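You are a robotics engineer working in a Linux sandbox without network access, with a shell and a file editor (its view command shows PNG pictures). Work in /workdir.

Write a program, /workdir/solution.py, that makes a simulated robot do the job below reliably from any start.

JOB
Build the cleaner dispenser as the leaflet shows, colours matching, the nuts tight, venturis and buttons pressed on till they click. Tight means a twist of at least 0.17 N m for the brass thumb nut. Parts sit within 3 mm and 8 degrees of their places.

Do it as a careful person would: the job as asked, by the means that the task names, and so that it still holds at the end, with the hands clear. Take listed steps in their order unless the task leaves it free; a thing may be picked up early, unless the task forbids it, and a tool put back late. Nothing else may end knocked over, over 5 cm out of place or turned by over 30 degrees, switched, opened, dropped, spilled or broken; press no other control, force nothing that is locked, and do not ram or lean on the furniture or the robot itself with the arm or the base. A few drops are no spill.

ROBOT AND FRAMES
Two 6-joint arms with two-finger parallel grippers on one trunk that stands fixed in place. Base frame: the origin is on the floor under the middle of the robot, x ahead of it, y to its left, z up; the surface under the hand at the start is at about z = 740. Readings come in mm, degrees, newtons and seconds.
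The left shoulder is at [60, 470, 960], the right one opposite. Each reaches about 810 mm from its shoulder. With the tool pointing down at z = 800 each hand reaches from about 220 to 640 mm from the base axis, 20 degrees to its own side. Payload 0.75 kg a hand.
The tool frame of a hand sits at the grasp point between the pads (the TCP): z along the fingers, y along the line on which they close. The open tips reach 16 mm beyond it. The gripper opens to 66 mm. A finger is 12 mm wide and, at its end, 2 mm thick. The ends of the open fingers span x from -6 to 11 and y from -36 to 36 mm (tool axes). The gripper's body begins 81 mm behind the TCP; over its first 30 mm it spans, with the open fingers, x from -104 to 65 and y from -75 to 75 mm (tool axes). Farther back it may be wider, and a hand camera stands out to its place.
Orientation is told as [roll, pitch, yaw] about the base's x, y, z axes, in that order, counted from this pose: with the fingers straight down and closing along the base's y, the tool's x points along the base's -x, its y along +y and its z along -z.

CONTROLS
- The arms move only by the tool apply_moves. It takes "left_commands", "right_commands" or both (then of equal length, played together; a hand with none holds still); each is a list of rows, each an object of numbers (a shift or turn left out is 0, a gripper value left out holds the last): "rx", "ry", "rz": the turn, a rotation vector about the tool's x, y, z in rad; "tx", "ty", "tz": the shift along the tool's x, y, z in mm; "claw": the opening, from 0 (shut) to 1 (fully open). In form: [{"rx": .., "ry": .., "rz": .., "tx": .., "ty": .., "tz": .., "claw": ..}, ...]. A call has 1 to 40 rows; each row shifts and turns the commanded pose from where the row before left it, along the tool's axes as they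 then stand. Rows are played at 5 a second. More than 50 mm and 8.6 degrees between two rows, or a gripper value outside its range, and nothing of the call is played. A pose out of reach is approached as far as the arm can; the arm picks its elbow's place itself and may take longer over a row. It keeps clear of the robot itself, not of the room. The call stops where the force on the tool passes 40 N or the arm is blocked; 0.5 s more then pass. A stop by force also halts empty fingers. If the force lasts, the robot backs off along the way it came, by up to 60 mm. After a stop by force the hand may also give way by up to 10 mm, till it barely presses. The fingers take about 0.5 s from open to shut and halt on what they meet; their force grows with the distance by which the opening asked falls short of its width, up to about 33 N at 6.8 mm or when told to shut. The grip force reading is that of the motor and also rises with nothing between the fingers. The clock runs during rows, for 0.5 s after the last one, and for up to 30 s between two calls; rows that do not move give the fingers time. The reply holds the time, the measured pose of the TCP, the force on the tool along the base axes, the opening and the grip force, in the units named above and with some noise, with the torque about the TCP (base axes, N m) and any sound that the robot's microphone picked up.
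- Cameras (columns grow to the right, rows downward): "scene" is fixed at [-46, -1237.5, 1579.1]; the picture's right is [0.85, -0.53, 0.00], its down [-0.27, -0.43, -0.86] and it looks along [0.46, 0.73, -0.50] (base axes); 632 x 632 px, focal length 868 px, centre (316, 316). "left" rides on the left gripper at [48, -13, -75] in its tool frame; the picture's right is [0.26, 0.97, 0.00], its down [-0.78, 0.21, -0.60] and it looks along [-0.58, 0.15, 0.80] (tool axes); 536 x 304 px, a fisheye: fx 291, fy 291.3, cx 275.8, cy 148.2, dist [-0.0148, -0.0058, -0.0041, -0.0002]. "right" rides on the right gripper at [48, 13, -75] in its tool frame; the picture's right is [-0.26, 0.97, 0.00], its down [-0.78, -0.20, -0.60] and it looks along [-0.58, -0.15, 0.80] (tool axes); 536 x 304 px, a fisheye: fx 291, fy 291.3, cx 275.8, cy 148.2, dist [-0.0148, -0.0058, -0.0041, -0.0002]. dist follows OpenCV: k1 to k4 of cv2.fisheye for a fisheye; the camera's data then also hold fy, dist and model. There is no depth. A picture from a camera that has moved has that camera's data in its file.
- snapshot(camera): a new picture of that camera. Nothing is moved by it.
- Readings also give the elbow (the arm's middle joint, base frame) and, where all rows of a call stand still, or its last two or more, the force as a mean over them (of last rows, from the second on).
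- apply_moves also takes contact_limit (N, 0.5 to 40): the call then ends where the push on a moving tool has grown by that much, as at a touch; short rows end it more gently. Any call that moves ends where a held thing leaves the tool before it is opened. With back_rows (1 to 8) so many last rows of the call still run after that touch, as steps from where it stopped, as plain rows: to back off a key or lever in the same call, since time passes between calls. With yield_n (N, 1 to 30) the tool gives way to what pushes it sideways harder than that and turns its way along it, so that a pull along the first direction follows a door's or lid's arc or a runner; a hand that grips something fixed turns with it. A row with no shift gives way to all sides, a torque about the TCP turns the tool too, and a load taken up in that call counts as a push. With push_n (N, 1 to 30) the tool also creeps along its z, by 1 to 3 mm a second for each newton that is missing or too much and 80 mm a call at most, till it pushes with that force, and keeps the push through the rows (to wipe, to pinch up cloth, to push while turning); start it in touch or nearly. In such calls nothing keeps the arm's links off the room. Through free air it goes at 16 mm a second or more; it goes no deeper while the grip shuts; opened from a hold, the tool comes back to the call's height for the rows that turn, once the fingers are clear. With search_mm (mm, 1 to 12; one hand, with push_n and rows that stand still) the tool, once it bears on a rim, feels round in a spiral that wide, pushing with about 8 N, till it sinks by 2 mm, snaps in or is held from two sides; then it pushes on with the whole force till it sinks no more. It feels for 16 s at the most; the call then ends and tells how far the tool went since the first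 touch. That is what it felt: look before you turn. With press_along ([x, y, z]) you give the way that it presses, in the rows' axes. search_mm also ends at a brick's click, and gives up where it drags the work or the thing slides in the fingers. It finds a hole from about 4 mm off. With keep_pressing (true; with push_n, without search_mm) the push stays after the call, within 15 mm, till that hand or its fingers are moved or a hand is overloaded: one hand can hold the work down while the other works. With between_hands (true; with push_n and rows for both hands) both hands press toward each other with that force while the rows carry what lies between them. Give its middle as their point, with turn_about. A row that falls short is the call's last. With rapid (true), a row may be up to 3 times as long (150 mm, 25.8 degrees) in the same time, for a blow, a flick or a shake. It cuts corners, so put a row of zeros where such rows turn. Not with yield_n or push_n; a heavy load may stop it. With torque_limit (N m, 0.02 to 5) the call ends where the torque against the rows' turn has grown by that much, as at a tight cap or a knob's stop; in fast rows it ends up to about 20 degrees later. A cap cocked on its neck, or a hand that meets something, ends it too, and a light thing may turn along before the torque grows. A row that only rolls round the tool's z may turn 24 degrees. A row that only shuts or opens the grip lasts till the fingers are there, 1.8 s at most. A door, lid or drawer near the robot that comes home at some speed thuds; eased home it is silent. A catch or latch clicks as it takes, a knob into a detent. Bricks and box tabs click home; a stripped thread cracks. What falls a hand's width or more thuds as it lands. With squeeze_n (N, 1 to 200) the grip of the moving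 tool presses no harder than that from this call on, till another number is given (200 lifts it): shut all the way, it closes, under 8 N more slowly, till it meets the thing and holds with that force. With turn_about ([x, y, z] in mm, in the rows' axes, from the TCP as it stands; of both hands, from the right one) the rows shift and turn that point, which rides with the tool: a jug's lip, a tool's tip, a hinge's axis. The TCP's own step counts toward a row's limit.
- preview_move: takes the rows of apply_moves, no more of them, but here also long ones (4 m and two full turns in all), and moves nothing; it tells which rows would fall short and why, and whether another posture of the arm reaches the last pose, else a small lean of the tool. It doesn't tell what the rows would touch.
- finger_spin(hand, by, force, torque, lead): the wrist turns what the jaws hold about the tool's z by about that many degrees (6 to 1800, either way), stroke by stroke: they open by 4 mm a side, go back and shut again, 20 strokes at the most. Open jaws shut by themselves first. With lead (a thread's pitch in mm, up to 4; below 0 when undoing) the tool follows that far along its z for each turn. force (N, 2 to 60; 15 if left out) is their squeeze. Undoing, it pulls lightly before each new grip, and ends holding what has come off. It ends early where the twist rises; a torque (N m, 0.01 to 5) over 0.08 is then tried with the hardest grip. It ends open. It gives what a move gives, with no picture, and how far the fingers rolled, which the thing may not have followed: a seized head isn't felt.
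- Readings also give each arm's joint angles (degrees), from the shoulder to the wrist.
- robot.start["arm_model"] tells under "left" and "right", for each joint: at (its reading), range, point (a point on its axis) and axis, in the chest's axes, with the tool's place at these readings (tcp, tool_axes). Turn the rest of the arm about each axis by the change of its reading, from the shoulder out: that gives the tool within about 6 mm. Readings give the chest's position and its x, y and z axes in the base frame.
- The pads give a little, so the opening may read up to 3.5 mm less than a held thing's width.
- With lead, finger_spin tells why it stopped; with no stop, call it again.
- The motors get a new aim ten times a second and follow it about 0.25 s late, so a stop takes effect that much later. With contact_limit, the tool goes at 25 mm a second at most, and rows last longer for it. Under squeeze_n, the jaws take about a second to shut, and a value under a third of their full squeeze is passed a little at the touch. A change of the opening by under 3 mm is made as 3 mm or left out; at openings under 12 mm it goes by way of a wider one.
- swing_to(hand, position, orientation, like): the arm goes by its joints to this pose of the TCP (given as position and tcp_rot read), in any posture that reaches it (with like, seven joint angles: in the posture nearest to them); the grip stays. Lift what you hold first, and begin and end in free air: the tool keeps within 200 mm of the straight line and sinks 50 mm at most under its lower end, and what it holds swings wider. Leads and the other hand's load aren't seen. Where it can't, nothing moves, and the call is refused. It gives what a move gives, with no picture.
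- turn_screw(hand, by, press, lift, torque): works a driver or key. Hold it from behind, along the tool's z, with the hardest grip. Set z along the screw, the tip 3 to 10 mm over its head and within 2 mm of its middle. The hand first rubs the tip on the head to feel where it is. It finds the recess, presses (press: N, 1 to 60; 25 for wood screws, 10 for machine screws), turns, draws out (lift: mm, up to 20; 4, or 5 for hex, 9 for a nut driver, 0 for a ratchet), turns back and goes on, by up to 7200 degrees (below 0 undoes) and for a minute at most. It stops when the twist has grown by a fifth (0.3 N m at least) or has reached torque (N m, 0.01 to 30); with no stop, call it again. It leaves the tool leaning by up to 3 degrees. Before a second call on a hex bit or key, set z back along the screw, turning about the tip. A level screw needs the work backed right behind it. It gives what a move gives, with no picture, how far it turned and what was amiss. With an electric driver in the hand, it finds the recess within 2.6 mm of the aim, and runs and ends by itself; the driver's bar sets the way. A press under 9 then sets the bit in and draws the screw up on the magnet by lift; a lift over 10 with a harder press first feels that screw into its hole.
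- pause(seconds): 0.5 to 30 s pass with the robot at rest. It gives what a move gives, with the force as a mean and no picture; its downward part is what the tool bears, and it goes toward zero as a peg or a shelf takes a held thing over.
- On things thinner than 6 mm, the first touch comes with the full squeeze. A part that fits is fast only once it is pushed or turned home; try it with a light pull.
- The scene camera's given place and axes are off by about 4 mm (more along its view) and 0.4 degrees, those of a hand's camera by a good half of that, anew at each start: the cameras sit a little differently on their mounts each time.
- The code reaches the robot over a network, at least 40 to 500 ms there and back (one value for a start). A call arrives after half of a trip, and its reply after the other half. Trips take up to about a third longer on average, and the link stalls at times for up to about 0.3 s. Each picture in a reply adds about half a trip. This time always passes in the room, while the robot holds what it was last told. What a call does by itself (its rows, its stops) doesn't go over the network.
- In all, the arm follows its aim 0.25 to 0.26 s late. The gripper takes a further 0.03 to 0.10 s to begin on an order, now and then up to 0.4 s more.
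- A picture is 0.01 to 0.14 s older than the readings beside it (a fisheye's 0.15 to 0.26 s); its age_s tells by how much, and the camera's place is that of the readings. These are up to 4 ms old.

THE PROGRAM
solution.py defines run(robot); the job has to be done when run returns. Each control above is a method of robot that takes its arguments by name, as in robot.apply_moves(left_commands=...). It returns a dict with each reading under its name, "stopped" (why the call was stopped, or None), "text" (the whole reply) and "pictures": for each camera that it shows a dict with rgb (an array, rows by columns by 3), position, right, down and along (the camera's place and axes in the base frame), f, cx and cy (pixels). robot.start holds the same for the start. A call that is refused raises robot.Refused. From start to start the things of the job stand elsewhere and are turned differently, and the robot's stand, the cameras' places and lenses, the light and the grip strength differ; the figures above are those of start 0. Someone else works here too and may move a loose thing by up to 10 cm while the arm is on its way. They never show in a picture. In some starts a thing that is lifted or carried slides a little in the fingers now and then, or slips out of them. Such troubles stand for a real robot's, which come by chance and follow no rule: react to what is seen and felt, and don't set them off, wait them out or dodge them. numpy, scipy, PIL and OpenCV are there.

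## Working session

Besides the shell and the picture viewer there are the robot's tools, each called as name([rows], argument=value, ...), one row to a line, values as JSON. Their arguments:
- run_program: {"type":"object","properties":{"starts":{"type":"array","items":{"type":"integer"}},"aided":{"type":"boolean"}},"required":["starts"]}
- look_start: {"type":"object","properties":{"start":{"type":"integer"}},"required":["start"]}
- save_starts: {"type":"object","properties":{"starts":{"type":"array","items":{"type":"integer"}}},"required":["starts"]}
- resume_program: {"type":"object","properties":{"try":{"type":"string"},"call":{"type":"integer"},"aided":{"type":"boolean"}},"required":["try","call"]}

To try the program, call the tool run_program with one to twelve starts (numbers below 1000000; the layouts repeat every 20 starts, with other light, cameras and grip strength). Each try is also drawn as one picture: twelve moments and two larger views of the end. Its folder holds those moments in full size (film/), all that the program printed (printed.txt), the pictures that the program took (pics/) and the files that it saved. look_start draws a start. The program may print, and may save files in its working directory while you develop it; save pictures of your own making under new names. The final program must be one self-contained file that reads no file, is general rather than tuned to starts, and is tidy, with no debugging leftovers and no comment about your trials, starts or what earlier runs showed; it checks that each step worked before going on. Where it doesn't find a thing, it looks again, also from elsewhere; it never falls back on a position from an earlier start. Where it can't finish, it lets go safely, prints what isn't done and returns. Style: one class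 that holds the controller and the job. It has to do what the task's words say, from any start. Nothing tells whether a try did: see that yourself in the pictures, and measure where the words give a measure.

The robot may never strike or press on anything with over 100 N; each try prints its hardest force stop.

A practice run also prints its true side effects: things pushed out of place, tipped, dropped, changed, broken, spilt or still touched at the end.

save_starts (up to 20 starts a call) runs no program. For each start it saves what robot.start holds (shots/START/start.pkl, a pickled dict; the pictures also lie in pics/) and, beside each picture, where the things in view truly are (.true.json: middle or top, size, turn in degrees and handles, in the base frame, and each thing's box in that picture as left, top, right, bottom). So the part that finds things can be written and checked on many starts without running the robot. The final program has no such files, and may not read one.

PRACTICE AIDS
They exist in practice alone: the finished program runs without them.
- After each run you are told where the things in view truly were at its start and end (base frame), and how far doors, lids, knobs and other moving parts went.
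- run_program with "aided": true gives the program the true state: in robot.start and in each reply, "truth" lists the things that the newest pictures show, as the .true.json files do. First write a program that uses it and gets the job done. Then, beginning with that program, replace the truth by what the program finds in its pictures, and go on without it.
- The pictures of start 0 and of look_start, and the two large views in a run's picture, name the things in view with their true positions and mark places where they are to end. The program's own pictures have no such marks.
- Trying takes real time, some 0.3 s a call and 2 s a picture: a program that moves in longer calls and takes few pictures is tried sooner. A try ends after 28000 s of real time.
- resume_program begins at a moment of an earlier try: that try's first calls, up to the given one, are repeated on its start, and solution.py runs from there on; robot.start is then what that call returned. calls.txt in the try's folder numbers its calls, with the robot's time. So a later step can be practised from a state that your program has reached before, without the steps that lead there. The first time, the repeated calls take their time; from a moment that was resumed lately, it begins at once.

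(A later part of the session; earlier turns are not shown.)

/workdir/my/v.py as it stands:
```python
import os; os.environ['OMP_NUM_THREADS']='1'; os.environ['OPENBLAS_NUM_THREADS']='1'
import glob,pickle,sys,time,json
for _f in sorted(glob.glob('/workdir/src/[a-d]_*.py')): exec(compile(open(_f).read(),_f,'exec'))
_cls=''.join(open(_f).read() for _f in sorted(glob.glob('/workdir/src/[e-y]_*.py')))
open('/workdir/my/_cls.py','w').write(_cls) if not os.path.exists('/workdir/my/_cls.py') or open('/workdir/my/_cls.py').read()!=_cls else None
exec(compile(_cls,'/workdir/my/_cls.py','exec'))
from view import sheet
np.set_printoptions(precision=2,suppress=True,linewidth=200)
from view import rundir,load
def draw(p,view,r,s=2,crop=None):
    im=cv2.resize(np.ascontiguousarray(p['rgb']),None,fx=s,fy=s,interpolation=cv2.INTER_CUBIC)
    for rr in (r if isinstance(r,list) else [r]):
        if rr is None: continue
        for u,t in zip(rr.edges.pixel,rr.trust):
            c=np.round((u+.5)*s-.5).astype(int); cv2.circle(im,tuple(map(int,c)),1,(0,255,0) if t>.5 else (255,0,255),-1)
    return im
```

```bash
cd /workdir; diff -ru my/src_062 src -x __pycache__ | head -500
```

```text
diff -ru -x __pycache__ my/src_062/b_parts.py src/b_parts.py
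--- my/src_062/b_parts.py	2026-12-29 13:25:57.039683068 +0000
+++ src/b_parts.py	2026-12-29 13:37:26.496548576 +0000
@@ -121,10 +121,32 @@
 TUMBLED = {
     "venturi": [lying(90, 10), lying(-90, 10)], "tip": [lying(90, 7.5)], "piston": [lying(90, 12), lying(100, 15.1)],
     "spring": [lying(90, 8.2)], "button": [lying(90, 15.3), lying(180, 17.5)], "nut": [lying(90, 12), lying(180, 14)]}
+# The tilts from which a part's pose is sought where it may lie any way.
+PERCHES = {"venturi": (-90, -45, 0, 45, 90), "tip": (0, 45, 90), "piston": (0, 35, 65, 90, 115),
+           "spring": (0, 90), "button": (0, 45, 90, 135, 180), "nut": (0, 45, 90, 135, 180)}
+PERCH_TRIES = 90
 
 
-def table_spread(thing, frame):
-    """How unsure the pose of a thing is that has just been found, or let go, on the table."""
+def underside(thing, frame):
+    return carry(frame, thing.solid.skin)[:, 2].min()
+
+
+def is_perched(thing, frame):
+    """Whether a thing rests on something higher than the table."""
+    return underside(thing, frame) > TABLE + 5
+
+
+def jolted(thing, frame, eye, dice):
+    """A pose turned a little by chance, and shifted along the line of sight."""
+    middle = carry(frame, thing.solid.middle)
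+    moved = middle + dice.normal(0, 9) * unit(middle - eye) + dice.normal(0, 2, 3)
+    return pose(turn(dice.normal(0, 0.3, 3)), moved) @ shift(*-middle) @ frame
+
+
+def resting_spread(thing, frame):
+    """How unsure the pose of a thing is that has just been found, or let go."""
+    if is_perched(thing, frame):
+        return [6, 6, 10, 14, 14, 10]
     if is_upright(frame):
         return [3, 3, 1.5 if thing.kind == "tip" else 0.15, 0.1, 0.1, 0.1 if thing.kind in ROUND_KINDS else 5]
     return [3, 3, 0.5, 1, 1, 8]
diff -ru -x __pycache__ my/src_062/c_vision.py src/c_vision.py
--- my/src_062/c_vision.py	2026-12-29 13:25:57.039775339 +0000
+++ src/c_vision.py	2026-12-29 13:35:38.821774051 +0000
@@ -250,9 +250,9 @@
                            support=float(trust.sum()), surprise=float(twist @ weight_of_prior @ twist))
 
 
-def fit_outline(view, edges_at, prior):
+def fit_outline(view, edges_at, prior, first=np.zeros(6)):
     """Finds the twist (camera frame) that lays an outline on the picture; None if it is out of sight."""
-    edges = edges_at(np.eye(4))
+    edges = edges_at(twist_pose(first))
     if len(edges.point) < 8:
         return None
     slopes = pixel_jacobian(view, edges.point)
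@@ -261,7 +261,7 @@
     reach = min(3 * np.sqrt(np.linalg.eigvalsh(spread)[1]), 75)
     starts = [np.zeros(2)] if reach < 6 else best_shifts(view, edges, reach, 2)
     gain = prior @ mean.T @ np.linalg.inv(spread + np.eye(2))
-    results = [settle_outline(view, edges_at, prior, gain @ start) for start in starts]
+    results = [settle_outline(view, edges_at, prior, first + gain @ start) for start in starts]
     results = [result for result in results if result is not None]
     return max(results, key=lambda r: r.quality * r.support ** 0.25 * np.exp(-r.surprise / 200), default=None)
 
@@ -288,6 +288,13 @@
                 white=plain & (tones[..., 0] > 4.5), black=plain & (tones[..., 0] < 4.62))
 
 
+def standing_out(view, area):
+    """The white pixels that are brighter than the bare metal of an area around them."""
+    level, metal = tone(view.rgb)[..., 0], np.float32(area & view.paints["white"])
+    total, weight = (cv2.GaussianBlur(values, (0, 0), 30) for values in (level * metal, metal))
+    return view.paints["white"] & (level > total / (weight + 1e-6) + 0.08)
+
+
 def silhouette(view, solid, frame, paint=None):
     """The pixels that a solid covers, or those of its pieces of one paint."""
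     mask = np.zeros(view.hidden.shape, np.uint8)
diff -ru -x __pycache__ my/src_062/d_arm.py src/d_arm.py
--- my/src_062/d_arm.py	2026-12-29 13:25:57.039757469 +0000
+++ src/d_arm.py	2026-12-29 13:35:38.822114021 +0000
@@ -23,7 +23,7 @@
 # An arm's unknowns: the joints' offsets, the shoulder's and the camera's pose, and what changes with the posture.
 OFFSETS, STAND, MOUNT, PLAY = (slice(k, k + 6) for k in (0, 6, 12, 18))
 ARM_DOUBT = np.r_[np.radians([1.5, 1.5, 2, 2.5, 2.5, 2.5]), [1.0] * 3, [0.002] * 3,
-                  [1.5, 1.5, 2.5], [0.005] * 3, [0.5] * 3, [0.002] * 3]
+                  [1.5, 1.5, 3.2], [0.004] * 3, [0.5] * 3, [0.002] * 3]
 
 
 def read_pose(reply, hand):
diff -ru -x __pycache__ my/src_062/d_grasp.py src/d_grasp.py
--- my/src_062/d_grasp.py	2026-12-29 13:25:57.039792919 +0000
+++ src/d_grasp.py	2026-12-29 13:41:53.282002996 +0000
@@ -38,13 +38,14 @@
     """Grasps across a tumbled part and, if it lies on its side, grasps by its ends."""
     height, width = CROSS_GRIPS[thing.kind]
     along, on_side = heading(frame[:3, 2]), abs(frame[2, 2]) < 0.7
+    floor = underside(thing, frame) if is_perched(thing, frame) else TABLE
     grips = [(height, width, False, along + np.arange(0, 360, 180 if on_side else 30))]
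     if on_side:
         grips.append((thing.solid.middle[2], thing.solid.high[2] - thing.solid.low[2], True, (along + 90, along + 270)))
     for height, width, flat, azimuths in grips:
         for azimuth, lean in product(azimuths, range(-44, 53, 4)):
             axes, point = leaning(azimuth, lean), carry(frame, height * UP)
-            point[2] = max(point[2], TABLE + 2 + overhang(axes))
+            point[2] = max(point[2], floor + 2 + overhang(axes))
             tool = inverse(frame) @ pose(axes, point - axes @ PAD)
             tilt = 90 if flat else round(heading(-tool[2, [2, 0]]))
             yield SimpleNamespace(frame=tool, point=height * UP, width=width, flat=flat, tilt=tilt,
diff -ru -x __pycache__ my/src_062/f_sense.py src/f_sense.py
--- my/src_062/f_sense.py	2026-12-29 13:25:57.039860899 +0000
+++ src/f_sense.py	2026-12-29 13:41:53.281283585 +0000
@@ -136,14 +136,19 @@
         return self.measure(view, thing)
 
     def measure_fingers(self, view):
-        """Learns from the fingers' outline how the camera sits on the hand."""
+        """Learns from the outline of both fingers how the camera sits on the hand."""
+        def edges_at(move):
+            return finger_edges(view, move @ inverse(arm.mount), arm.opening)
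+
         arm = view.arm
         slopes = np.zeros((6, len(self.doubt)))
         slopes[:, arm.slot:][:, MOUNT] = -np.eye(6)
         prior = slopes @ self.doubt @ slopes.T + variances([0.1] * 3 + [0.03] * 3)
         view.hidden = np.zeros_like(view.hidden)
-        result = fit_outline(view, lambda move: finger_edges(view, move @ inverse(arm.mount), arm.opening), prior)
-        if result is not None and result.quality > 0.4:
+        depths = np.outer((0, -1.5, 1.5, -3, 3), prior[2] / np.sqrt(prior[2, 2]))
+        results = [fit_outline(view, edges_at, prior, depth) for depth in depths]
+        result = max(filter(None, results), key=lambda result: result.quality, default=None)
+        if result is not None and result.quality > 0.65:
             self.absorb(slopes, prior, result)
         view.hidden = finger_mask(view, inverse(arm.mount), arm.opening)
 
@@ -236,18 +241,55 @@
                     for rest in [shift(0, 0, 3 * (kind == "tip"))] + self.upset * TUMBLED.get(kind, []):
                         frame, overlap = self.lay_on_blob(view, like, rest, blob, middle, unsure)
                         if overlap > 0.55:
-                            guesses.append((overlap * self.outline_score(view, like, frame), frame, kind))
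+                            guesses.append((overlap * self.try_pose(view, like, frame)[0], frame, kind))
                 if guesses:
                     _, frame, kind = max(guesses, key=lambda guess: guess[0])
                     self.adopt(view, kind, paint, frame)
 
-    def outline_score(self, view, thing, frame):
-        """How well a thing in a pose fits the picture's edges, and how many of them it explains."""
-        seen = inverse(self.camera(view.arm)) @ frame
-        lever = adjoint(inverse(self.camera(view.arm)) @ shift(*carry(frame, thing.solid.middle)))
-        prior = lever @ variances(table_spread(thing, frame)) @ lever.T
-        result = fit(view, [(thing.solid, seen)] + self.bodies(view), [0], self.camera(view.arm)[2, :3], prior)
-        return result.quality * result.support ** (0.75 * self.upset) if result else 0.0
+    def supports(self):
+        return [thing for thing in (self.chassis, self.rack, self.cover) if thing.frame is not None]
+
+    def is_buried(self, thing, frame):
+        """Whether a part on the table would be under the chassis, the cover or the rack."""
+        for support in self.supports() if thing.kind in PERCHES else ():
+            off = carry(inverse(self.place_of(support)) @ frame, thing.solid.middle) - support.solid.centre[0]
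+            if (np.abs(off) < support.solid.half[0])[:2].all():
+                return not (support is self.rack and thing.kind == "tip" and is_upright(frame))
+        return False
+
+    def spot_perched(self, view, thing):
+        """Looks for a missing part on top of the chassis, the cover or the rack, where it may lie any way."""
+        area, paint = self.covered(view, self.supports()) & ~view.hidden, paint_of(thing.colour)
+        others = [other for other in self.known() if paint != "plain" or not is_among(other, self.supports())]
+        taken = view.hidden | grown(self.covered(view, others, paint), 2)
+        patches = standing_out(view, area & ~taken) if paint == "plain" else view.paints[thing.colour]
+        like, tries = SimpleNamespace(kind=thing.kind, solid=solid_of(thing.kind, thing.colour, "tumbled")), []
+        for blob, middle in blobs_in(patches & ~taken, 120):
+            for height, degrees in product((22, 42), PERCHES[thing.kind]) if area[blob].mean() > 0.3 else ():
+                rest = lying(degrees, height) @ shift(*-like.solid.middle)
+                frame, overlap = self.lay_on_blob(view, like, rest, blob, middle, taken)
+                if overlap > 0.35:
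+                    tries.append(self.try_pose(view, like, frame))
+        if tries:
+            eye, dice = self.camera(view.arm)[:3, 3], np.random.default_rng(0)
+            for choice in range(PERCH_TRIES, 0, -1):
+                tries.sort(key=lambda one: -one[0])
+                _, frame = tries[dice.integers(min(len(tries), 1 + choice // 12))]
+                tries.append(self.try_pose(view, like, jolted(like, frame, eye, dice)))
+            _, frame = max(tries, key=lambda one: one[0])
+            if is_perched(like, frame):
+                self.accept(view, thing, frame, 0.62)
+
+    def try_pose(self, view, thing, frame):
+        """How well a thing near a pose fits the picture's edges and how many it explains; and the pose that fits."""
+        camera = self.camera(view.arm)
+        lever = adjoint(inverse(camera) @ shift(*carry(frame, thing.solid.middle)))
+        prior = lever @ variances(resting_spread(thing, frame)) @ lever.T
+        result = fit(view, [(thing.solid, inverse(camera) @ frame)] + self.bodies(view), [0], camera[2, :3], prior)
+        if result is None:
+            return 0.0, frame
+        score = result.quality * result.support ** (0.75 * self.upset)
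+        return score, camera @ twist_pose(result.twist) @ inverse(camera) @ frame
 
     def adopt(self, view, kind, paint, frame):
         """Takes what was seen for a missing thing of its kind; the rack is known by the tips in it."""
@@ -257,11 +299,14 @@
                 return
         for thing in self.things:
             if thing.frame is None and thing.kind == kind and paint_of(thing.colour) == paint:
-                thing.solid = solid_of(kind, thing.colour, "loose" if is_upright(frame) else "tumbled")
-                self.put_down(thing, None, frame, table_spread(thing, frame), carry(frame, thing.solid.middle))
-                if not self.measure(view, thing, 0.5):
-                    thing.frame = None
-                return
+                return None if self.is_buried(thing, frame) else self.accept(view, thing, frame, 0.5)
+
+    def accept(self, view, thing, frame, least):
+        """Notes where a missing thing is, if its outline fits there well enough."""
+        thing.solid = solid_of(thing.kind, thing.colour, "loose" if is_upright(frame) else "tumbled")
+        self.put_down(thing, None, frame, resting_spread(thing, frame), carry(frame, thing.solid.middle))
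+        if not self.measure(view, thing, least):
+            thing.frame = None
 
     def share_shown(self, view, thing):
         """The share of a thing's place in a picture that has its colour; not a number if too little is in sight."""
diff -ru -x __pycache__ my/src_062/h_handle.py src/h_handle.py
--- my/src_062/h_handle.py	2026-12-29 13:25:57.039844349 +0000
+++ src/h_handle.py	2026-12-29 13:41:53.281746216 +0000
@@ -69,17 +69,30 @@
         for distance, angles in ((200, (15, 0, 0)), (320, (10, 30, 0)), (320, (10, -30, 0))):
             if thing.frame is None and thing.last is not None:
                 self.take_turn(arm)
-                self.review(self.look_at(arm, np.r_[thing.last[:2], TABLE], distance, *angles))
+                view = self.look_at(arm, np.r_[thing.last[:2], TABLE], distance, *angles)
+                self.review(view)
+                if thing.frame is None and self.upset and thing.kind in PERCHES:
+                    self.spot_perched(view, thing)
+                    self.confirm(arm, thing)
         for looker in (arm, self.arms[arm is self.left]):
             if thing.frame is None:
                 self.take_turn(looker)
                 self.survey(looker, [thing])
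 
+    def confirm(self, arm, thing):
+        """Measures a perched part from both sides, and forgets it unless it is seen there."""
+        for swerve in (35, -35):
+            if thing.frame is not None:
+                view = self.look_at(arm, carry(thing.frame, thing.solid.middle), 200, 12, swerve)
+                self.measure(view, self.chassis)
+                if not self.remeasure(view, thing, [3, 3, 5, 5, 5, 5]):
+                    self.lose(thing)
+
     def seek(self, thing):
         """Finds a thing if it is missing. How one lies that may have tumbled is told from a second, close look."""
         if thing.frame is None:
             self.search(thing)
-            if self.upset and thing.frame is not None:
+            if self.upset and thing.frame is not None and not is_perched(thing, thing.frame):
                 self.lose(thing)
                 self.search(thing)
         if thing.frame is None:
@@ -92,7 +105,7 @@
         """Takes a thing after a last look at it."""
         expected = self.place_of(thing)
         self.approach(arm, hover_over(expected @ grasp.frame), PAD, room_for(grasp.width))
-        self.loosen(thing, table_spread(thing, expected) * np.array([0.5, 0.5, 0, 0.5, 0.5, 0.4]))
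+        self.loosen(thing, resting_spread(thing, expected) * np.array([0.5, 0.5, 0, 0.5, 0.5, 0.4]))
         self.review(self.look(arm), thing, needed=True)
         require(thing.frame is not None and distance_between(expected, self.place_of(thing), [1] * 3 + [50] * 3) < 12,
                 f"the {thing.kind} is not where it was")
@@ -137,7 +150,7 @@
         self.align(arm, raised(arm, goal, 4, PAD), PAD, 2.0)
         self.settle(arm, shift(0, 0, -0.5) @ goal)
         frame = levelled(self.place_of(thing))
-        self.let_go(arm, None, frame, table_spread(thing, frame))
+        self.let_go(arm, None, frame, resting_spread(thing, frame))
         if place[2, 2] > 0.9999:
             self.review(self.look(arm), thing)
         else:
diff -ru -x __pycache__ my/src_062/j_fit.py src/j_fit.py
--- my/src_062/j_fit.py	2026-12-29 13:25:57.039902909 +0000
+++ src/j_fit.py	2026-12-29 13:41:53.282161106 +0000
@@ -130,7 +130,7 @@
         for _ in range(7):
             for thing in parts:
                 self.seek(thing)
-            near = [thing for thing in parts if thing.holder is self.chassis] or list(parts)
+            near = [thing for thing in parts if is_perched(thing, self.place_of(thing))] or list(parts)
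             near.sort(key=lambda thing: self.place_of(thing)[0, 3])
             options = [(thing, self.choose_grasp(arm, thing, goal, suits)) for thing in near]
             thing, grasp = min(options, key=lambda option: option[1].cost if option[1] else np.inf)
```

```bash
cd /workdir; cat my/whole.py; echo ------; cat my/clumsy.py; echo ------; cat my/drops.py; echo ------; cat my/dev.py; echo -----; cat my/perch_data.py; cat my/stage.txt
```

```text
import sys; sys.path.insert(0,'/workdir/my')
from dev import *
def run(robot):
    J=begin(robot); J.verbose=2
    guarded(J,J.build)
------
import sys; sys.path.insert(0,'/workdir/my')
from drops import *
def run(robot):
    J=begin(robot,cls=Clumsy); J.verbose=2; J.rng=np.random.default_rng(int(robot.start['left_position'][0]*10+robot.start['right_position'][2]*1000))
    guarded(J,J.build)
------
"""dev: parts are let fall in mid-carry"""
from dev import *
class Dropper(Dev):
    _drop=None; rng=np.random.default_rng(0)
    def look(s,arm):
        v=super().look(arm); v.rec['truth']=s.robot.truth; v.rec['upset']=s.upset; return v
    def play_aims(s,arm,aims,rest=1,opening=None,**k):
        if s._drop is None or not arm.held or len(aims)<8: return super().play_aims(arm,aims,rest=rest,opening=opening,**k)
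        n=int(3+s._drop*(len(aims)-4)); s._drop=None
        rows=rows_for(arm,aims[:n+2],0); rows[max(0,len(rows)-3)]['claw']=1.0
        s.call('apply_moves',**{arm.hand+'_commands':rows[:40]}); arm.aim=aims[:n+2][-1]
        s.log('DROP',arm.held.kind,arm.held.colour,f'{n}/{len(aims)}',r1(s.tool(arm)[:3,3]))
        Assembler.play_aims(s,arm,[],rest=4,opening=0)
        return 'the held thing left the tool'
class Clumsy(Dropper):
    chance=.3; _done=()
    def offer(s,arm,seat):
        key=(arm.held.kind,round(seat[0,3]/10))
        if key not in s._done:
            s._done+=(key,)
            if s.rng.random()<s.chance and key[0]!='cover': s._drop=s.rng.uniform(0,.6)
        return super().offer(arm,seat)
    def adopt(s,view,kind,paint,frame):
        b=s.known(); super().adopt(view,kind,paint,frame)
        for t in s.known():
            if s.upset and not any(t is o for o in b):
                c=carry(t.frame,t.solid.middle); w=min(s.robot.truth or [dict(centre=[0,0,0],name='-')],key=lambda w:np.linalg.norm(c-w['centre']))
                s.log('FOUND',t.kind,t.colour,ps(t.frame),'pic',len(s.pics)-1,'truth',(w['name'],w['centre'],w.get('tilt')) if np.linalg.norm(c-w['centre'])<20 else None)
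    def make_handy(s,t,*a): s.log('make_handy',t.kind,ps(s.place_of(t))); super().make_handy(t,*a)
------
"""dev harness: logging, checkpoints, truth comparison"""
from v import *
import traceback,copy
class Proxy:
    def __init__(s,robot,n=0): s._r=robot; s.n=n; s.start=robot.start; s.Refused=robot.Refused; s.truth={}; s.t=0
    def __getattr__(s,name):
        f=getattr(s._r,name)
        def g(**k):
            s.n+=1; r=f(**k); s.t=r.get('time',s.t)
            if name!='snapshot': s.last=r
            if r.get('truth'): s.truth=r['truth']
            return r
        return g
def r1(x): return np.round(np.asarray(x,float),1).tolist()
def ps(F): return r1(np.r_[F[:3,3],heading(F[:3,0]),angle_between(F[:3,2],UP)])
class Dev(Assembler):
    pics=None; verbose=1
    def log(s,*a): print(f'[{s.robot.n} {s.robot.t:.0f}s]',*a,flush=True)
    def call(s,control,**k):
        r=super().call(control,**k)
        odd=[l for l in r['text'].split('\n') if any(w in l.lower() for w in('snap ','click','sound','thud','crack','stopped','left the','reach','heard','sank','roll','twist'))]
        if odd or r['stopped']: s.log(control,'|',r['stopped'],'|',' / '.join(odd)[:400])
        if control=='snapshot': s._p=r['pictures'][k['camera']]
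        return r
    def look(s,arm):
        v=super().look(arm); v.rec=dict(s._p,cam=arm.hand,tag=str(s.robot.n),C=s.camera(arm),mount=arm.mount,opening=arm.opening,balance=v.balance,angles=arm.angles,fits=[],things=[(t.kind,t.colour,s.place_of(t)) for t in s.known()]); v.rec['png']=cv2.imencode('.png',np.asarray(v.rec.pop('rgb')))[1]; s.pics.append(v.rec); return v
    def measure(s,view,thing,*a):
        b=s.place_of(thing); bt=s.tool(view.arm); r=super().measure(view,thing,*a)
        if r: view.rec['C']=s.camera(view.arm)
        if s.verbose>1 and not(s._surveying and getattr(s,'_adopting',0)==0): 
            c=lambda T,F:carry(inverse(T)@F,thing.solid.middle)
            s.log('  see',len(s.pics)-1,thing.kind,thing.colour,None if r is None else (round(r.quality,2),round(r.support),round(r.surprise,1)),'d(tool)',r1(c(s.tool(view.arm),s.place_of(thing))-c(bt,b)))
        return r
    _surveying=False
    def survey(s,*a):
        s._surveying=True
        try: super().survey(*a)
        finally: s._surveying=False; s.log('  surveyed to pic',len(s.pics),'missing',[t.kind+' '+t.colour for t in s.things if t.frame is None])
    def adopt(s,*a):
        s._adopting=1
        try: super().adopt(*a)
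        finally: s._adopting=0
    def pick(s,arm,thing,grasp):
        s.log('pick',arm.hand,thing.kind,thing.colour,ps(s.place_of(thing)),'tilt',grasp.tilt,'w',grasp.width,'cost',round(grasp.cost,1)); super().pick(arm,thing,grasp); s.log('  held',arm.opening,'pt',r1(carry(thing.frame,grasp.point)))
    def drag_chassis(s,g,goal):
        s.log('drag',[round(angle_between(x[:3,2],-UP)) for _,x in g],ps(s.chassis.frame),'->',ps(goal)); super().drag_chassis(g,goal); s.log('  dragged',ps(s.chassis.frame))
    def play_together(s,aims):
        r=super().play_together(aims); s.log('    pulled',[(r1(carry(s.tool(a),PAD)),a.opening,s.robot.last[a.hand+'_contact_force']) for a in s.arms]); return r
    def rake(s,arm,t,pull,*a): s.log('rake',t.kind,ps(t.frame),r1(pull)); super().rake(arm,t,pull,*a)
    def lift_off(s,arm): s.verbose>2 and s.log('    lift from',r1(carry(s.tool(arm),FINGERTIP)),s.robot.last[arm.hand+'_contact_force']); super().lift_off(arm)
    def find_chassis(s,arm): super().find_chassis(arm); s.log('  found',ps(s.chassis.frame))
    def set_down(s,arm,place): s.log('set_down',ps(place)); t=arm.held; super().set_down(arm,place); s.log('  lies',t.frame is not None and ps(t.frame))
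    _seat=None
    def rel(s,t):
        o=s.off_seat(t,s._seat); q=s._seat[:3,:3]
        return r1(np.r_[q@o[:3,3],np.degrees(q@pose_twist(o)[3:])])
    def over_seat(s,arm,seat,h):
        if s._seat is None or abs(s._seat[2,3]-seat[2,3])>.1 or np.linalg.norm((s._seat-seat)[:2,3])>3 or np.abs(s._seat-seat)[:3,:3].max()>.01: s._seat=seat
        return super().over_seat(arm,seat,h)
    def settle(s,arm,goal,learning=0.0):
        a0=arm.angles; want=s.angles_for(arm,goal,a0); r=super().settle(arm,goal,learning); d=lambda x:np.degrees(x).round(2)
        if s.verbose>2: print('      trav',d(want-a0),'miss',d(arm.angles-want),'lag',d(arm.lag))
        if s.verbose>1: s.log('    settle miss',r1(-s.miss(arm,goal,PAD)),*(('rel',s.rel(arm.held)) if arm.held and s._seat is not None else ()))
        return r
    def swing(s,arm,aim,**k):
        r=super().swing(arm,aim,**k)
        if s._twisting: s._tz+=(arm.torque[2],)
        if s._pressing: s.log('    press',r1(s.tool(arm)[:3,3]-s._p0),s.robot.last[arm.hand+'_contact_force'])
        return r
    _pressing=False
    def press_home(s,arm):
        s._pressing=True; s._p0=s.tool(arm)[:3,3]
        try: return super().press_home(arm)
        finally: s._pressing=False
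    def leave_seated(s,arm,seat):
        t=arm.held; s._seat=seat; s.log('  leaving',s.rel(t))
        try: super().leave_seated(arm,seat)
        finally: s.log('  left',t.kind,t.colour,t.frame is not None and s.rel(t)); s._seat=None
    def play_aims(s,arm,aims,**k):
        r=super().play_aims(arm,aims,**k)
        if 'torque_limit' in k: s.log('    turned to',r1(np.degrees(arm.angles[5])),'lim',k['torque_limit'],'Tz',arm.torque[2],'open',arm.opening,'in tool',r1(carry(inverse(s.tool(arm))@s.place_of(s._nut),9*UP)),s.robot.last[arm.hand+'_contact_force'])
        return r
    _twisting=False; _tz=()
    def grip_nut(s,arm,nut,deg):
        s._nut=nut; super().grip_nut(arm,nut,deg); s._tz=(); s.log('    nut',r1(nut.frame[:3,3]),'chassis',ps(s.chassis.frame),'in tool',r1(carry(inverse(s.tool(arm))@s.place_of(nut),9*UP)))
    def persist(s,step,*a):
        name=step.__name__+''.join('_'+str(getattr(x,'hand',x)) for x in a if not isinstance(x,list))
        s.log('STEP',name); r=super().persist(step,*a); s.save(name); return r
    def seek(s,t):
        if t.frame is None: s.log('seek',t.kind,t.colour,t.last is not None and r1(t.last))
        super().seek(t)
    def lose(s,t):
        if t.frame is not None: s.log('  lose',t.kind,t.colour,ps(s.place_of(t)),'pic',len(s.pics)-1)
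        super().lose(t)
    def feel_in(s,arm):
        b=s.rel(arm.held); super().feel_in(arm); s.log('    feel_in',b,'->',s.rel(arm.held))
    def recover(s):
        if sys.exc_info()[0] not in (None,RuntimeError): traceback.print_exc(file=sys.stdout)
        s.log('RECOVER',[(a.hand,a.opening,a.held and a.held.kind) for a in s.arms],'pic',len(s.pics)); super().recover()
    def save(s,name):
        st={k:v for k,v in vars(s).items() if k not in('robot','pics','_p','_nut')}
        pickle.dump((s.robot.n,st),open(f'ck_{name}.pkl','wb')); s.log('CK',name,'pic',len(s.pics))
    def truth(s,*kinds):
        for t in s.robot.truth if isinstance(s.robot.truth,list) else []:
            if any(k in t['name'] for k in kinds): print('     T',t['name'],t['centre'],t.get('foot_top_z'),t.get('yaw'),t.get('tilt'))
def begin(robot,ck=None,cls=Dev):
    if ck is None: J=cls(Proxy(robot))
    else:
        n,st=pickle.load(open(rundir(ck[0])+f'/ck_{ck[1]}.pkl','rb')); J=cls.__new__(cls); J.__dict__.update(st); J.robot=Proxy(robot,n)
        for a in J.arms: a.__dict__.setdefault('casts',[getattr(a,'balance',0)])
        for t in J.things: t.solid=solid_of(t.kind,t.colour,'seated' if t.fitted or getattr(t,'seated',0) else 'loose'); t.__dict__.setdefault('last',None); t.__dict__.setdefault('seated',t.fitted)
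    J.pics=[]; return J
def guarded(J,f):
    t0=time.time(); out=sys.stdout; sys.stdout=open('log.txt','w')
    try: f()
    except Exception: traceback.print_exc(file=sys.stdout)
    J.log('real',round(time.time()-t0),'cpu',round(time.process_time()),'MB',__import__('resource').getrusage(0).ru_maxrss//1024)
    sys.stdout.close(); sys.stdout=out; L=open('log.txt').read().split('\n'); print(sum(l.startswith('setback') for l in L),'setbacks;',*[l[:90] for l in L if l.startswith(('Stopped','The disp','Traceback'))])
    pickle.dump(dict(pics=J.pics,start=J.robot.start),open('dev.pkl','wb'))
-----
import sys; sys.path.insert(0,'/workdir/my')
from drops import *
class Collector(Dropper):
    cases=None
    def shed(s,thing):
        arm=s.arm_for(thing); x=s.rng.choice([-68,0,68]) if thing.kind!='nut' else s.rng.choice(STUDS)
        seat=shift(x,VENTURI_ROW if thing.kind in('venturi','tip') else VALVE_ROW,SEATS[thing.kind][0])
        s.fetch(arm,[thing],seat)
        seat=inverse(s.chassis.frame)@s.turned_to_suit(arm,s.chassis.frame@seat)
        off=shift(*s.rng.normal(0,[22,22]),0)
        high=max(SEATS[thing.kind][1],60 if thing.kind!='venturi' else 0)-seat[2,3]+s.rng.uniform(15,40)
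        s.travel(arm,off@s.over_seat(arm,seat,high))
        s.set_fingers(arm,66); s.lose(thing); arm.held=None; s.upset=True; s.call('pause',seconds=1)
        views=[]
        for d,a in ((200,(15,0,0)),(230,(10,35,0)),(230,(10,-35,0))):
            v=s.look_at(arm,np.r_[thing.last[:2],TABLE],d,*a); s.measure(v,s.chassis)
            st=copy.deepcopy({k:x for k,x in vars(s).items() if k not in('robot','pics','_p','_nut','cases','rng')})
            views.append((len(s.pics)-1,st,s.robot.truth))
        s.cases.append((s.things.index(thing) if 0 else [t is thing for t in s.things].index(True),views))
        s.log('SHED',thing.kind,thing.colour,r1(thing.last))
    def go(s,stage):
        s.persist(s.get_ready); s.persist(s.draw_chassis_near)
        for arm in s.arms: s.persist(s.calibrate,arm,CALIBRATION_VIEWS[1:3])
        for step in STEPS[:stage]: s.persist(s.install,*step)
        rest=[t for t in s.things[3:] if not t.fitted]
        kinds={0:['venturi']*2+['piston','button'],3:['tip','tip','piston','piston'],10:['nut','spring','button','button','spring','nut']}[stage]
        for k in kinds:
            t=[t for t in rest if t.kind==k][0]; rest=[o for o in rest if o is not t]
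            try: s.shed(t)
            except RuntimeError as e: s.log('failed',e); s.recover()
def run(robot):
    J=begin(robot,cls=Collector); J.verbose=1; J.cases=[]
    seed=int(robot.start['left_position'][0]*10+robot.start['right_position'][2]*1000); J.rng=np.random.default_rng(seed)
    n=int(open('/workdir/my/stage.txt').read())
    guarded(J,lambda:J.go(n)); pickle.dump(J.cases,open('cases.pkl','wb'))
0
```

```bash
cd /workdir; cat src/h_handle.py src/j_fit.py
```

```text
    # ------------------------------------------------------------ handling

    def persist(self, step, *arguments):
        """Does a step, taking it up again after each setback; where an arm met its limits, farther from them."""
        margin = 0.0
        for tries_left in range(7, -1, -1):
            self.left.margin = self.right.margin = margin
            try:
                return step(*arguments)
            except Exception as setback:
                print(f"setback: {setback}")
                margin += 5 * ("out of reach" in str(setback))
                self.recover()
                if not tries_left:
                    raise

    def recover(self):
        """Notes what has slipped from the fingers and lifts the hands off the work."""
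        self.call("pause", seconds=0.5)
        for arm in self.arms:
            if arm.held and arm.opening < 3:
                self.lose(arm.held)
                arm.held, self.upset = None, True
            tool = self.tool(arm)
            if tool[2, 3] < TABLE + 110:
                self.glide(arm, shift(0, 0, 25) @ tool, step=15)

    def travel(self, arm, goal, opening=None):
        """Goes up, across and down to a pose, only as high as the things on the way ask for."""
        start, obstacles, load = self.tool(arm), self.obstacles(), arm.held
        width = max(arm.opening, opening or 0)
        angles = self.angles_for(arm, goal, upright_angles(arm, goal))
        corners = [start, goal]
        if abs(angles[5] - arm.angles[5]) > np.radians(120):
            corners.insert(1, links(arm, (angles + arm.angles) / 2 + arm.offsets)[0])
        for level in range(25, 130, 20) if load else (115,):
            raised_corners = []
            for tool in corners:
                low = lowest_point(tool, width)
                if load:
                    low = min(low, carry(tool @ load.frame, load.solid.skin)[:, 2].min())
                raised_corners.append(shift(0, 0, max(0.0, TABLE + level - low)) @ tool)
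            path = [tool for ends in zip(raised_corners, raised_corners[1:]) for tool in between(*ends, 15, 6)]
            if all(self.gaps(tool, width, obstacles, load).min() > 14 for tool in path):
                break
        waypoints = [tool for tool in raised_corners if not any(np.allclose(tool, end) for end in (start, goal))]
        insist(self.glide(arm, *waypoints, goal, rest=2, opening=opening))

    def approach(self, arm, goal, at, opening=None):
        """Travels to a pose in free air, and learns there how the joints lag."""
        self.travel(arm, self.lead_in(arm, goal, at), opening)
        insist(self.settle(arm, goal, learning=0.85))

    def park(self, arm):
        self.travel(arm, arm.parked, FULL_OPENING)

    def arm_for(self, thing):
        return self.left if thing.kind in LEFT_HAND_KINDS else self.right

    def take_turn(self, arm):
        """Sends the other arm out of the way."""
        other = self.arms[arm is self.left]
        if np.linalg.norm(self.miss(other, other.parked, PAD)) > 40:
            self.park(other)

    def search(self, thing):
        """Looks for a missing thing around where it last was, and then all over the table."""
        arm = self.arm_for(thing) if thing.last is None else self.arms[bool(thing.last[1] < 0)]
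        for distance, angles in ((200, (15, 0, 0)), (320, (10, 30, 0)), (320, (10, -30, 0))):
            if thing.frame is None and thing.last is not None:
                self.take_turn(arm)
                view = self.look_at(arm, np.r_[thing.last[:2], TABLE], distance, *angles)
                self.review(view)
                if thing.frame is None and self.upset and thing.kind in PERCHES:
                    self.spot_perched(view, thing)
                    self.confirm(arm, thing)
        for looker in (arm, self.arms[arm is self.left]):
            if thing.frame is None:
                self.take_turn(looker)
                self.survey(looker, [thing])

    def confirm(self, arm, thing):
        """Measures a perched part from both sides, and forgets it unless it is seen there."""
        for swerve in (35, -35):
            if thing.frame is not None:
                view = self.look_at(arm, carry(thing.frame, thing.solid.middle), 200, 12, swerve)
                self.measure(view, self.chassis)
                if not self.remeasure(view, thing, [3, 3, 5, 5, 5, 5]):
                    self.lose(thing)

    def seek(self, thing):
        """Finds a thing if it is missing. How one lies that may have tumbled is told from a second, close look."""
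        if thing.frame is None:
            self.search(thing)
            if self.upset and thing.frame is not None and not is_perched(thing, thing.frame):
                self.lose(thing)
                self.search(thing)
        if thing.frame is None:
            for other in self.known():
                if other.holder is None and paint_of(other.colour) == paint_of(thing.colour) != "plain":
                    self.lose(other)
            raise RuntimeError(f"a {thing.kind} is not to be found")

    def pick(self, arm, thing, grasp):
        """Takes a thing after a last look at it."""
        expected = self.place_of(thing)
        self.approach(arm, hover_over(expected @ grasp.frame), PAD, room_for(grasp.width))
        self.loosen(thing, resting_spread(thing, expected) * np.array([0.5, 0.5, 0, 0.5, 0.5, 0.4]))
        self.review(self.look(arm), thing, needed=True)
        require(thing.frame is not None and distance_between(expected, self.place_of(thing), [1] * 3 + [50] * 3) < 12,
                f"the {thing.kind} is not where it was")
        self.align(arm, self.place_of(thing) @ grasp.frame, PAD, 1.5)
        frame = inverse(self.tool(arm)) @ self.place_of(thing)
        self.set_fingers(arm, 0)
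        if not -4.5 < arm.opening - grasp.width < 2:
            self.set_fingers(arm, room_for(grasp.width))
            self.lose(thing)
            raise RuntimeError(f"the fingers did not close on the {thing.kind}")
        point = carry(frame, grasp.point)
        across = frame[:3, :3] @ grasp.frame[:3, 1] if grasp.flat else unit([0, 1, 0] - frame[1, 2] * frame[:3, 2])
        axes = turn(np.cross(across, [0, 1, 0])) @ frame[:3, :3]
        arm.held, arm.grasp = thing, grasp
        spin = 2.5 if thing.kind not in ROUND_KINDS and not grasp.flat else 0.4
        centred = pose(axes, point * [1, 0, 1] - axes @ grasp.point)
        self.put_down(thing, arm, centred, [0.8, 0.25, 0.8, spin, 2, spin], point)

    def let_go(self, arm, holder, frame, spread):
        """Opens the fingers, notes where the thing should now be and lifts the hand off it."""
        thing, arm.held = arm.held, None
        self.put_down(thing, holder, frame, spread, carry(frame, thing.solid.middle))
        self.set_fingers(arm, room_for(arm.grasp.width))
        self.lift_off(arm)

    def lift_off(self, arm):
        tool = self.tool(arm)
        self.glide(arm, shift(0, 0, 12) @ tool, hover_over(tool), step=15, rest=2)

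    def inspect(self, arm):
        """Looks at how the held thing sits, which may have slid."""
        view = self.look(arm)
        seen = self.remeasure(view, arm.held, [3, 0.3, 3, 1, 8, 1 if arm.grasp.flat else 6])
        return view, seen or self.remeasure(view, arm.held, [6, 0.5, 6, 3, 20, 10])

    def set_down(self, arm, place):
        """Puts the held thing on the table."""
        thing, place = arm.held, self.turned_to_suit(arm, place)
        self.approach(arm, shift(0, 0, 22) @ place @ inverse(thing.frame), PAD)
        self.inspect(arm)
        goal = place @ inverse(thing.frame)
        self.align(arm, raised(arm, goal, 4, PAD), PAD, 2.0)
        self.settle(arm, shift(0, 0, -0.5) @ goal)
        frame = levelled(self.place_of(thing))
        self.let_go(arm, None, frame, resting_spread(thing, frame))
        if place[2, 2] > 0.9999:
            self.review(self.look(arm), thing)
        else:
            self.lose(thing)

    def lay_down(self, arm):
        """Frees a hand of what it holds."""
        thing, obstacles = arm.held, self.obstacles()
        self.take_turn(arm)
        for rest in (np.eye(4), self.place_of(thing)):
            for place in self.free_places(thing, rest):
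                if self.best_release(arm, thing, thing.frame, place, arm.grasp.width, obstacles)[0] < np.inf:
                    return self.set_down(arm, place)
        raise RuntimeError(f"no place for the {thing.kind}")

    def shift_part(self, arm, thing, grasp, place):
        self.take_turn(arm)
        self.pick(arm, thing, grasp)
        self.set_down(arm, place)

    def move_aside(self, thing, avoid=(), handy=lambda place: True):
        """Sets a thing, or a neighbour that hems it in, on a free place clear of some points; or rakes it nearer."""
        for mover in [thing] + self.in_the_way(carry(self.place_of(thing), thing.solid.skin), 25, thing):
            places = self.free_places(mover, mover.frame, avoid)
            places, usual = list(islice(filter(handy, places) if mover is thing else places, 15)), self.arm_for(mover)
            for arm, place in product((usual, self.arms[usual is self.left]), places):
                grasp = self.choose_grasp(arm, mover, place)
                if grasp:
                    return self.shift_part(arm, mover, grasp, place)
        arm = self.arms[bool(self.place_of(thing)[1, 3] < 0)]
        inward = (arm.shoulder - self.place_of(thing)[:3, 3]) * [1, 1, 0]
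        if not is_upright(thing.frame) and np.linalg.norm(inward) > REACH - 20:
            return self.rake(arm, thing, 55 * unit(inward))
        self.lose(thing)
        raise RuntimeError(f"no way to move the {thing.kind}")

    def make_handy(self, thing, goal, suits):
        """Brings a part that can't be taken to its goal as it lies one step nearer to that."""
        arm, here = self.arm_for(thing), self.place_of(thing)
        if is_upright(here):
            return self.move_aside(thing, handy=lambda place: self.choose_grasp(arm, thing, goal, suits, here=place))
        grasp = self.choose_roll(arm, thing, here)
        if grasp:
            return self.shift_part(arm, thing, grasp, grasp.end)
        nudges = [shift(x, y, 0) for x, y in product((-10, 10), repeat=2)]
        self.move_aside(thing, handy=lambda place: all(self.choose_roll(arm, thing, nudge @ place) for nudge in nudges))

    # ------------------------------------------------------------ fitting

    def off_seat(self, thing, seat):
        """Where a thing is, counted from its seat on the chassis."""
        return inverse(self.chassis.frame @ seat) @ self.place_of(thing)

    def over_seat(self, arm, seat, height):
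        """The pose of the tool with the held thing so high over its seat."""
        thing = arm.held
        level = min(height, SEATS["cover"][1] - 4 - seat[2, 3] if thing is self.cover else 0)
        tool = self.chassis.frame @ seat @ shift(0, 0, level) @ inverse(thing.frame)
        return raised(arm, tool, height - level, thing.frame[:3, 3])

    def check_chassis(self, view):
        if not self.remeasure(view, self.chassis, [6, 6, 0, 0, 0, 2]):
            self.find_chassis(view.arm)
            raise RuntimeError("the chassis has moved")

    def height_over(self, arm, seat):
        return self.off_seat(arm.held, seat)[2, 3]

    def feel_in(self, arm):
        """Lets the held thing, which bears on a rim, feel around for its opening."""
        self.play_aims(arm, [], rest=3, push_n=8, search_mm=4, press_along=(-self.tool(arm)[2, :3]).tolist())
        self.relax(arm)

    def offer(self, arm, seat):
        """Lets the held thing down till it has entered its place. Gives the seat, turned to suit."""
        thing = arm.held
        entry = SEATS[thing.kind][1] - seat[2, 3]
        seat = inverse(self.chassis.frame) @ self.turned_to_suit(arm, self.chassis.frame @ seat)
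        self.approach(arm, self.over_seat(arm, seat, entry + 9), thing.frame[:3, 3])
        for attempt, (x, y) in enumerate(TRIAL_SHIFTS):
            view, seen = self.inspect(arm)
            require(seen or self.share_shown(view, thing) > 0.75, f"the {thing.kind} is not to be seen in the fingers")
            self.check_chassis(view)
            trial = shift(x, y, 0) @ shift(*ENTRY_SHIFTS.get(thing.kind, (0, 0)), 0) @ seat
            self.align(arm, self.over_seat(arm, trial, entry + 3), thing.frame[:3, 3], 0.7)
            insist(self.settle(arm, self.over_seat(arm, trial, entry - 6)))
            if self.height_over(arm, seat) > entry - 2.5 and (attempt or thing.kind == "venturi"):
                self.feel_in(arm)
            *aside, height = self.off_seat(thing, seat)[:3, 3]
            if height < entry - 2.5 and np.hypot(*aside) < 6:
                return seat
            self.glide(arm, shift(0, 0, 10) @ self.tool(arm), step=6)
        raise RuntimeError(f"the {thing.kind} does not enter its place")

    def lower(self, arm, seat):
        """Lets the held thing down to its seat in short steps, feeling its way where it catches."""
        catches = 0
        while catches < 4:
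            goal = max(self.height_over(arm, seat) - 9, -1.5)
            insist(self.settle(arm, self.over_seat(arm, seat, goal)))
            height = self.height_over(arm, seat)
            if goal == -1.5 and height < (6 if arm.held.kind in PRESS_POINTS else 2.3):
                return
            if height > goal + 3.5:
                catches += 1
                self.feel_in(arm)
        raise RuntimeError(f"the {arm.held.kind} does not go down")

    def press_home(self, arm):
        """Presses down, harder and harder, till it clicks."""
        angles = arm.angles
        for force in PRESSING_FORCES[:3] if arm.held else PRESSING_FORCES:
            if self.has_clicked() or self.swing(arm, pressing_aim(arm, angles, force)):
                break

    def press_on_top(self, thing):
        """Presses on a part with the fingertips of the handier arm."""
        height, opening, azimuths = PRESS_POINTS[thing.kind]
        obstacles = self.obstacles([thing])

        def touch(azimuth, tilt, above):
            top = levelled(self.place_of(thing), self.place_of(thing)[2, 3] + height + above)
            return top @ pose(leaning(azimuth, tilt), [0, 0, 0]) @ shift(*-FINGERTIP)

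        options = [(self.pose_cost(arm, touch(*way, 0), opening - 13, obstacles) + way[1] / 2, arm, way)
                   for arm in self.arms for way in product(azimuths, range(0, 25, 4))]
        cost, arm, way = min(options, key=lambda option: option[0])
        require(cost < np.inf, f"no way to press the {thing.kind}")
        self.take_turn(arm)
        self.approach(arm, raised(arm, touch(*way, 0), 25, FINGERTIP), FINGERTIP, opening)
        view = self.look(arm)
        self.check_chassis(view)
        self.measure(view, thing)
        self.align(arm, raised(arm, touch(*way, 0), 14, FINGERTIP), FINGERTIP, 1.0)
        insist(self.settle(arm, raised(arm, touch(*way, 0), -3, FINGERTIP)))
        self.press_home(arm)
        self.relax(arm)
        self.lift_off(arm)

    def has_clicked(self):
        sounds = [line for line in self.heard.splitlines() if line.startswith("heard")]
        return any("snap" in sound or "click" in sound for sound in sounds)

    def leave_seated(self, arm, seat):
        """Lets go of a thing on its seat and looks whether it sits there."""
        thing = arm.held
        self.relax(arm)
        self.let_go(arm, self.chassis, seat, [0.7, 0.7, 0.5, 1, 1, 0.1 if thing.kind in ROUND_KINDS else 1])
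        thing.solid = solid_of(thing.kind, thing.colour, "seated")
        for swerve in (0, 35, -35):
            point = carry(self.chassis.frame, seat[:3, 3])
            view = self.look_at(arm, point, 150, 5, swerve) if swerve else self.look(arm)
            self.measure(view, self.chassis)
            if thing.kind == "piston":
                seen = self.share_shown(view, thing) > 0.6
            else:
                seen = self.remeasure(view, thing, [2, 2, 5, 6, 6, 0])
            off = self.off_seat(thing, seat)
            thing.seated = bool(seen) and np.linalg.norm(off[:3, 3]) < 2.5 and angle_between(off[:3, 2], UP) < 6
            if thing.seated:
                return
        thing.solid = solid_of(thing.kind, thing.colour)
        if not self.remeasure(view, thing, [5, 5, 12, 12, 12, 5]):
            self.lose(thing)
            self.upset = True
        raise RuntimeError(f"the {thing.kind} does not sit in its place")

    def fetch(self, arm, parts, seat):
        """Takes up the handiest of some parts, or the one that lies amiss on the chassis."""
        if parts[0] is self.cover and self.cover.holder is None:
            self.draw_cover_near()
        goal = self.chassis.frame @ seat
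        easiest = self.choose_grasp(arm, parts[0], goal, for_fitting(60), here=goal)
        require(easiest, f"no way to set the {parts[0].kind} in")
        suits = for_fitting(max(MOST_TILT.get(parts[0].kind, 48), easiest.tilt))
        for _ in range(7):
            for thing in parts:
                self.seek(thing)
            near = [thing for thing in parts if is_perched(thing, self.place_of(thing))] or list(parts)
            near.sort(key=lambda thing: self.place_of(thing)[0, 3])
            options = [(thing, self.choose_grasp(arm, thing, goal, suits)) for thing in near]
            thing, grasp = min(options, key=lambda option: option[1].cost if option[1] else np.inf)
            if grasp:
                self.take_turn(arm)
                return self.pick(arm, thing, grasp)
            self.make_handy(thing, goal, suits)
        raise RuntimeError(f"no way to take the {thing.kind}")

    def seat_for(self, kind, x):
        """Where a part is set on the chassis."""
        if kind == "tip":
            ports = [carry(thing.frame, 32 * UP) for thing in self.things if thing.kind == "venturi"]
            return shift(*min(ports, key=lambda port: abs(port[0] - x))[:2], SEATS[kind][0])
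        row = VENTURI_ROW if kind == "venturi" else VALVE_ROW
        return shift(x, row, SEATS[kind][0] + THREAD_LENGTH * (kind == "nut"))

    def seat_part(self, parts, seat):
        """Brings one of some like parts to its seat."""
        arm = self.arm_for(parts[0])
        if arm.held and (arm.held.kind != "tip" or not arm.grasp.fits or arm.margin):
            self.lay_down(arm)
        if not arm.held:
            self.fetch(arm, parts, seat)
        self.heard = ""
        seat = self.offer(arm, seat)
        self.lower(arm, seat)
        if arm.held.kind in PRESS_POINTS and arm.grasp.tilt < 10:
            self.press_home(arm)
        self.leave_seated(arm, seat)

    def install(self, kind, colour, x):
        """One step of the leaflet."""
        parts = [thing for thing in self.things if (thing.kind, thing.colour) == (kind, colour) and not thing.fitted]
        if not self.cover.fitted and slide_between(self.chassis.frame, BUILD_PLACE) > 14:
            self.draw_chassis_near()
        if not any(thing.seated for thing in parts):
            self.seat_part(parts, self.seat_for(kind, x))
        thing = max(parts, key=lambda thing: thing.seated)
        if kind in PRESS_POINTS and not self.has_clicked():
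            self.press_on_top(thing)
            require(self.has_clicked(), f"the {kind} has not clicked")
        if kind == "nut":
            self.tighten(thing)
        thing.fitted = True
```

```bash
cd /workdir; cat my/v.py; cat my/build.py; cat my/st.py; cat my/lint.py | head -40
```

```text
import os; os.environ['OMP_NUM_THREADS']='1'; os.environ['OPENBLAS_NUM_THREADS']='1'
import glob,pickle,sys,time,json
for _f in sorted(glob.glob('/workdir/src/[a-d]_*.py')): exec(compile(open(_f).read(),_f,'exec'))
_cls=''.join(open(_f).read() for _f in sorted(glob.glob('/workdir/src/[e-y]_*.py')))
open('/workdir/my/_cls.py','w').write(_cls) if not os.path.exists('/workdir/my/_cls.py') or open('/workdir/my/_cls.py').read()!=_cls else None
exec(compile(_cls,'/workdir/my/_cls.py','exec'))
from view import sheet
np.set_printoptions(precision=2,suppress=True,linewidth=200)
from view import rundir,load
def draw(p,view,r,s=2,crop=None):
    im=cv2.resize(np.ascontiguousarray(p['rgb']),None,fx=s,fy=s,interpolation=cv2.INTER_CUBIC)
    for rr in (r if isinstance(r,list) else [r]):
        if rr is None: continue
        for u,t in zip(rr.edges.pixel,rr.trust):
            c=np.round((u+.5)*s-.5).astype(int); cv2.circle(im,tuple(map(int,c)),1,(0,255,0) if t>.5 else (255,0,255),-1)
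    return im
import glob,sys
src=lambda p:[open(f).read() for f in sorted(glob.glob('/workdir/src/'+p))]
text='"""Builds the cleaner dispenser with two arms, guided by the hand cameras."""\n\n'
text+='\n\n\n'.join(s.strip('\n') for s in src('[a-d]_*.py'))+'\n\n\n'
text+='\n\n'.join(s.strip('\n') for s in src('[e-y]_*.py'))+'\n\n\ndef run(robot):\n    Assembler(robot).build()\n'
compile(text,'solution','exec')
open(sys.argv[1] if len(sys.argv)>1 else '/workdir/solution.py','w').write(text); print(text.count('\n'),'lines')
import sys,re,glob,os
# per part: grasp tilt/width, number of descents (inspections), seconds
for pat in sys.argv[1:]:
  for d in sorted(glob.glob(f'/workdir/runs/{int(pat):03d}_start*'),key=lambda d:int(d.split('start')[1])):
    f=d+'/log.txt' if os.path.exists(d+'/log.txt') else d+'/printed.txt'
    out=[]; cur=None
    for l in open(f):
        m=re.match(r'\[(\d+) (\d+)s\] STEP install_(\w+?)_',l)
        if m: cur=dict(k=m[3][:3],t=int(m[2]),n=0,g='',sb=0); continue
        if not cur: continue
        m=re.search(r'pick \w+ (\w+).*tilt (\d+) w ([\d.]+)',l)
        if m and m[1][:3]==cur['k']: cur['g']=m[2]+('n' if m[3]=='17' else ''); cur['n']=0; cur['held']=1
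        if 'leaving' in l: cur['held']=0
        if cur.get('held') and re.search(r'see \d+ chassis',l): cur['n']+=1
        if l.startswith('setback'): cur['sb']+=1
        m=re.match(r'\[(\d+) (\d+)s\] (CK install|STEP retire)',l)
        if m: out.append(f"{cur['k']}{cur['g']}"+(f"x{cur['n']}" if cur['n']!=1 else '')+'!'*cur['sb']); cur=None
    print(d.split('/')[-1],' '.join(out))
import ast,sys,collections,re
p=sys.argv[1] if len(sys.argv)>1 else '/workdir/my/out.py'
src=open(p).read(); T=ast.parse(src)
loads=collections.Counter(n.id for n in ast.walk(T) if isinstance(n,ast.Name) and isinstance(n.ctx,ast.Load))
attrs=collections.Counter(n.attr for n in ast.walk(T) if isinstance(n,ast.Attribute) and isinstance(n.ctx,ast.Load))
top=[]
for n in T.body:
    if isinstance(n,(ast.FunctionDef,ast.ClassDef)): top.append(n.name)
    elif isinstance(n,ast.Assign): top+=[m.id for t in n.targets for m in ast.walk(t) if isinstance(m,ast.Name)]
    elif isinstance(n,(ast.Import,ast.ImportFrom)): top+=[a.asname or a.name for a in n.names]
print('unused top',[t for t in top if not loads[t] and t!='run'])
print('dups',[t for t,c in collections.Counter(top).items() if c>1])
cls=[n for n in T.body if isinstance(n,ast.ClassDef)][0]
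print('unused methods',[m.name for m in cls.body if isinstance(m,ast.FunctionDef) and not attrs[m.name] and m.name!='__init__'])
print('unused fields',sorted({k.arg for n in ast.walk(T) if isinstance(n,ast.Call) and getattr(n.func,'id','')=='SimpleNamespace' for k in n.keywords if k.arg and not attrs[k.arg]}|{n.attr for n in ast.walk(T) if isinstance(n,ast.Attribute) and isinstance(n.ctx,ast.Store) and not attrs[n.attr]}))
import builtins
for f in ast.walk(T):
    if isinstance(f,ast.FunctionDef):
        L={n.id for n in ast.walk(f) if isinstance(n,ast.Name) and isinstance(n.ctx,ast.Load)}
        S={n.id for n in ast.walk(f) if isinstance(n,ast.Name) and isinstance(n.ctx,ast.Store)}|{a.arg for a in ast.walk(f) if isinstance(a,ast.arg)}
        u=S-L-{'_','self'}
        if u: print('unused in',f.name,u)
        sh=S&set(top)
        if sh: print('shadows in',f.name,sh)
allS={n.id for n in ast.walk(T) if isinstance(n,ast.Name) and isinstance(n.ctx,ast.Store)}|{a.arg for a in ast.walk(T) if isinstance(a,ast.arg)}|{n.name for n in ast.walk(T) if isinstance(n,(ast.FunctionDef,ast.ExceptHandler))}
print('undefined',[n for n in loads if n not in allS and n not in top and not hasattr(builtins,n)])
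ls=[len(l) for l in src.split('\n')]; print('lines',len(ls),'>120',sum(l>120 for l in ls),'>130',sum(l>130 for l in ls),'max',max(ls))
```

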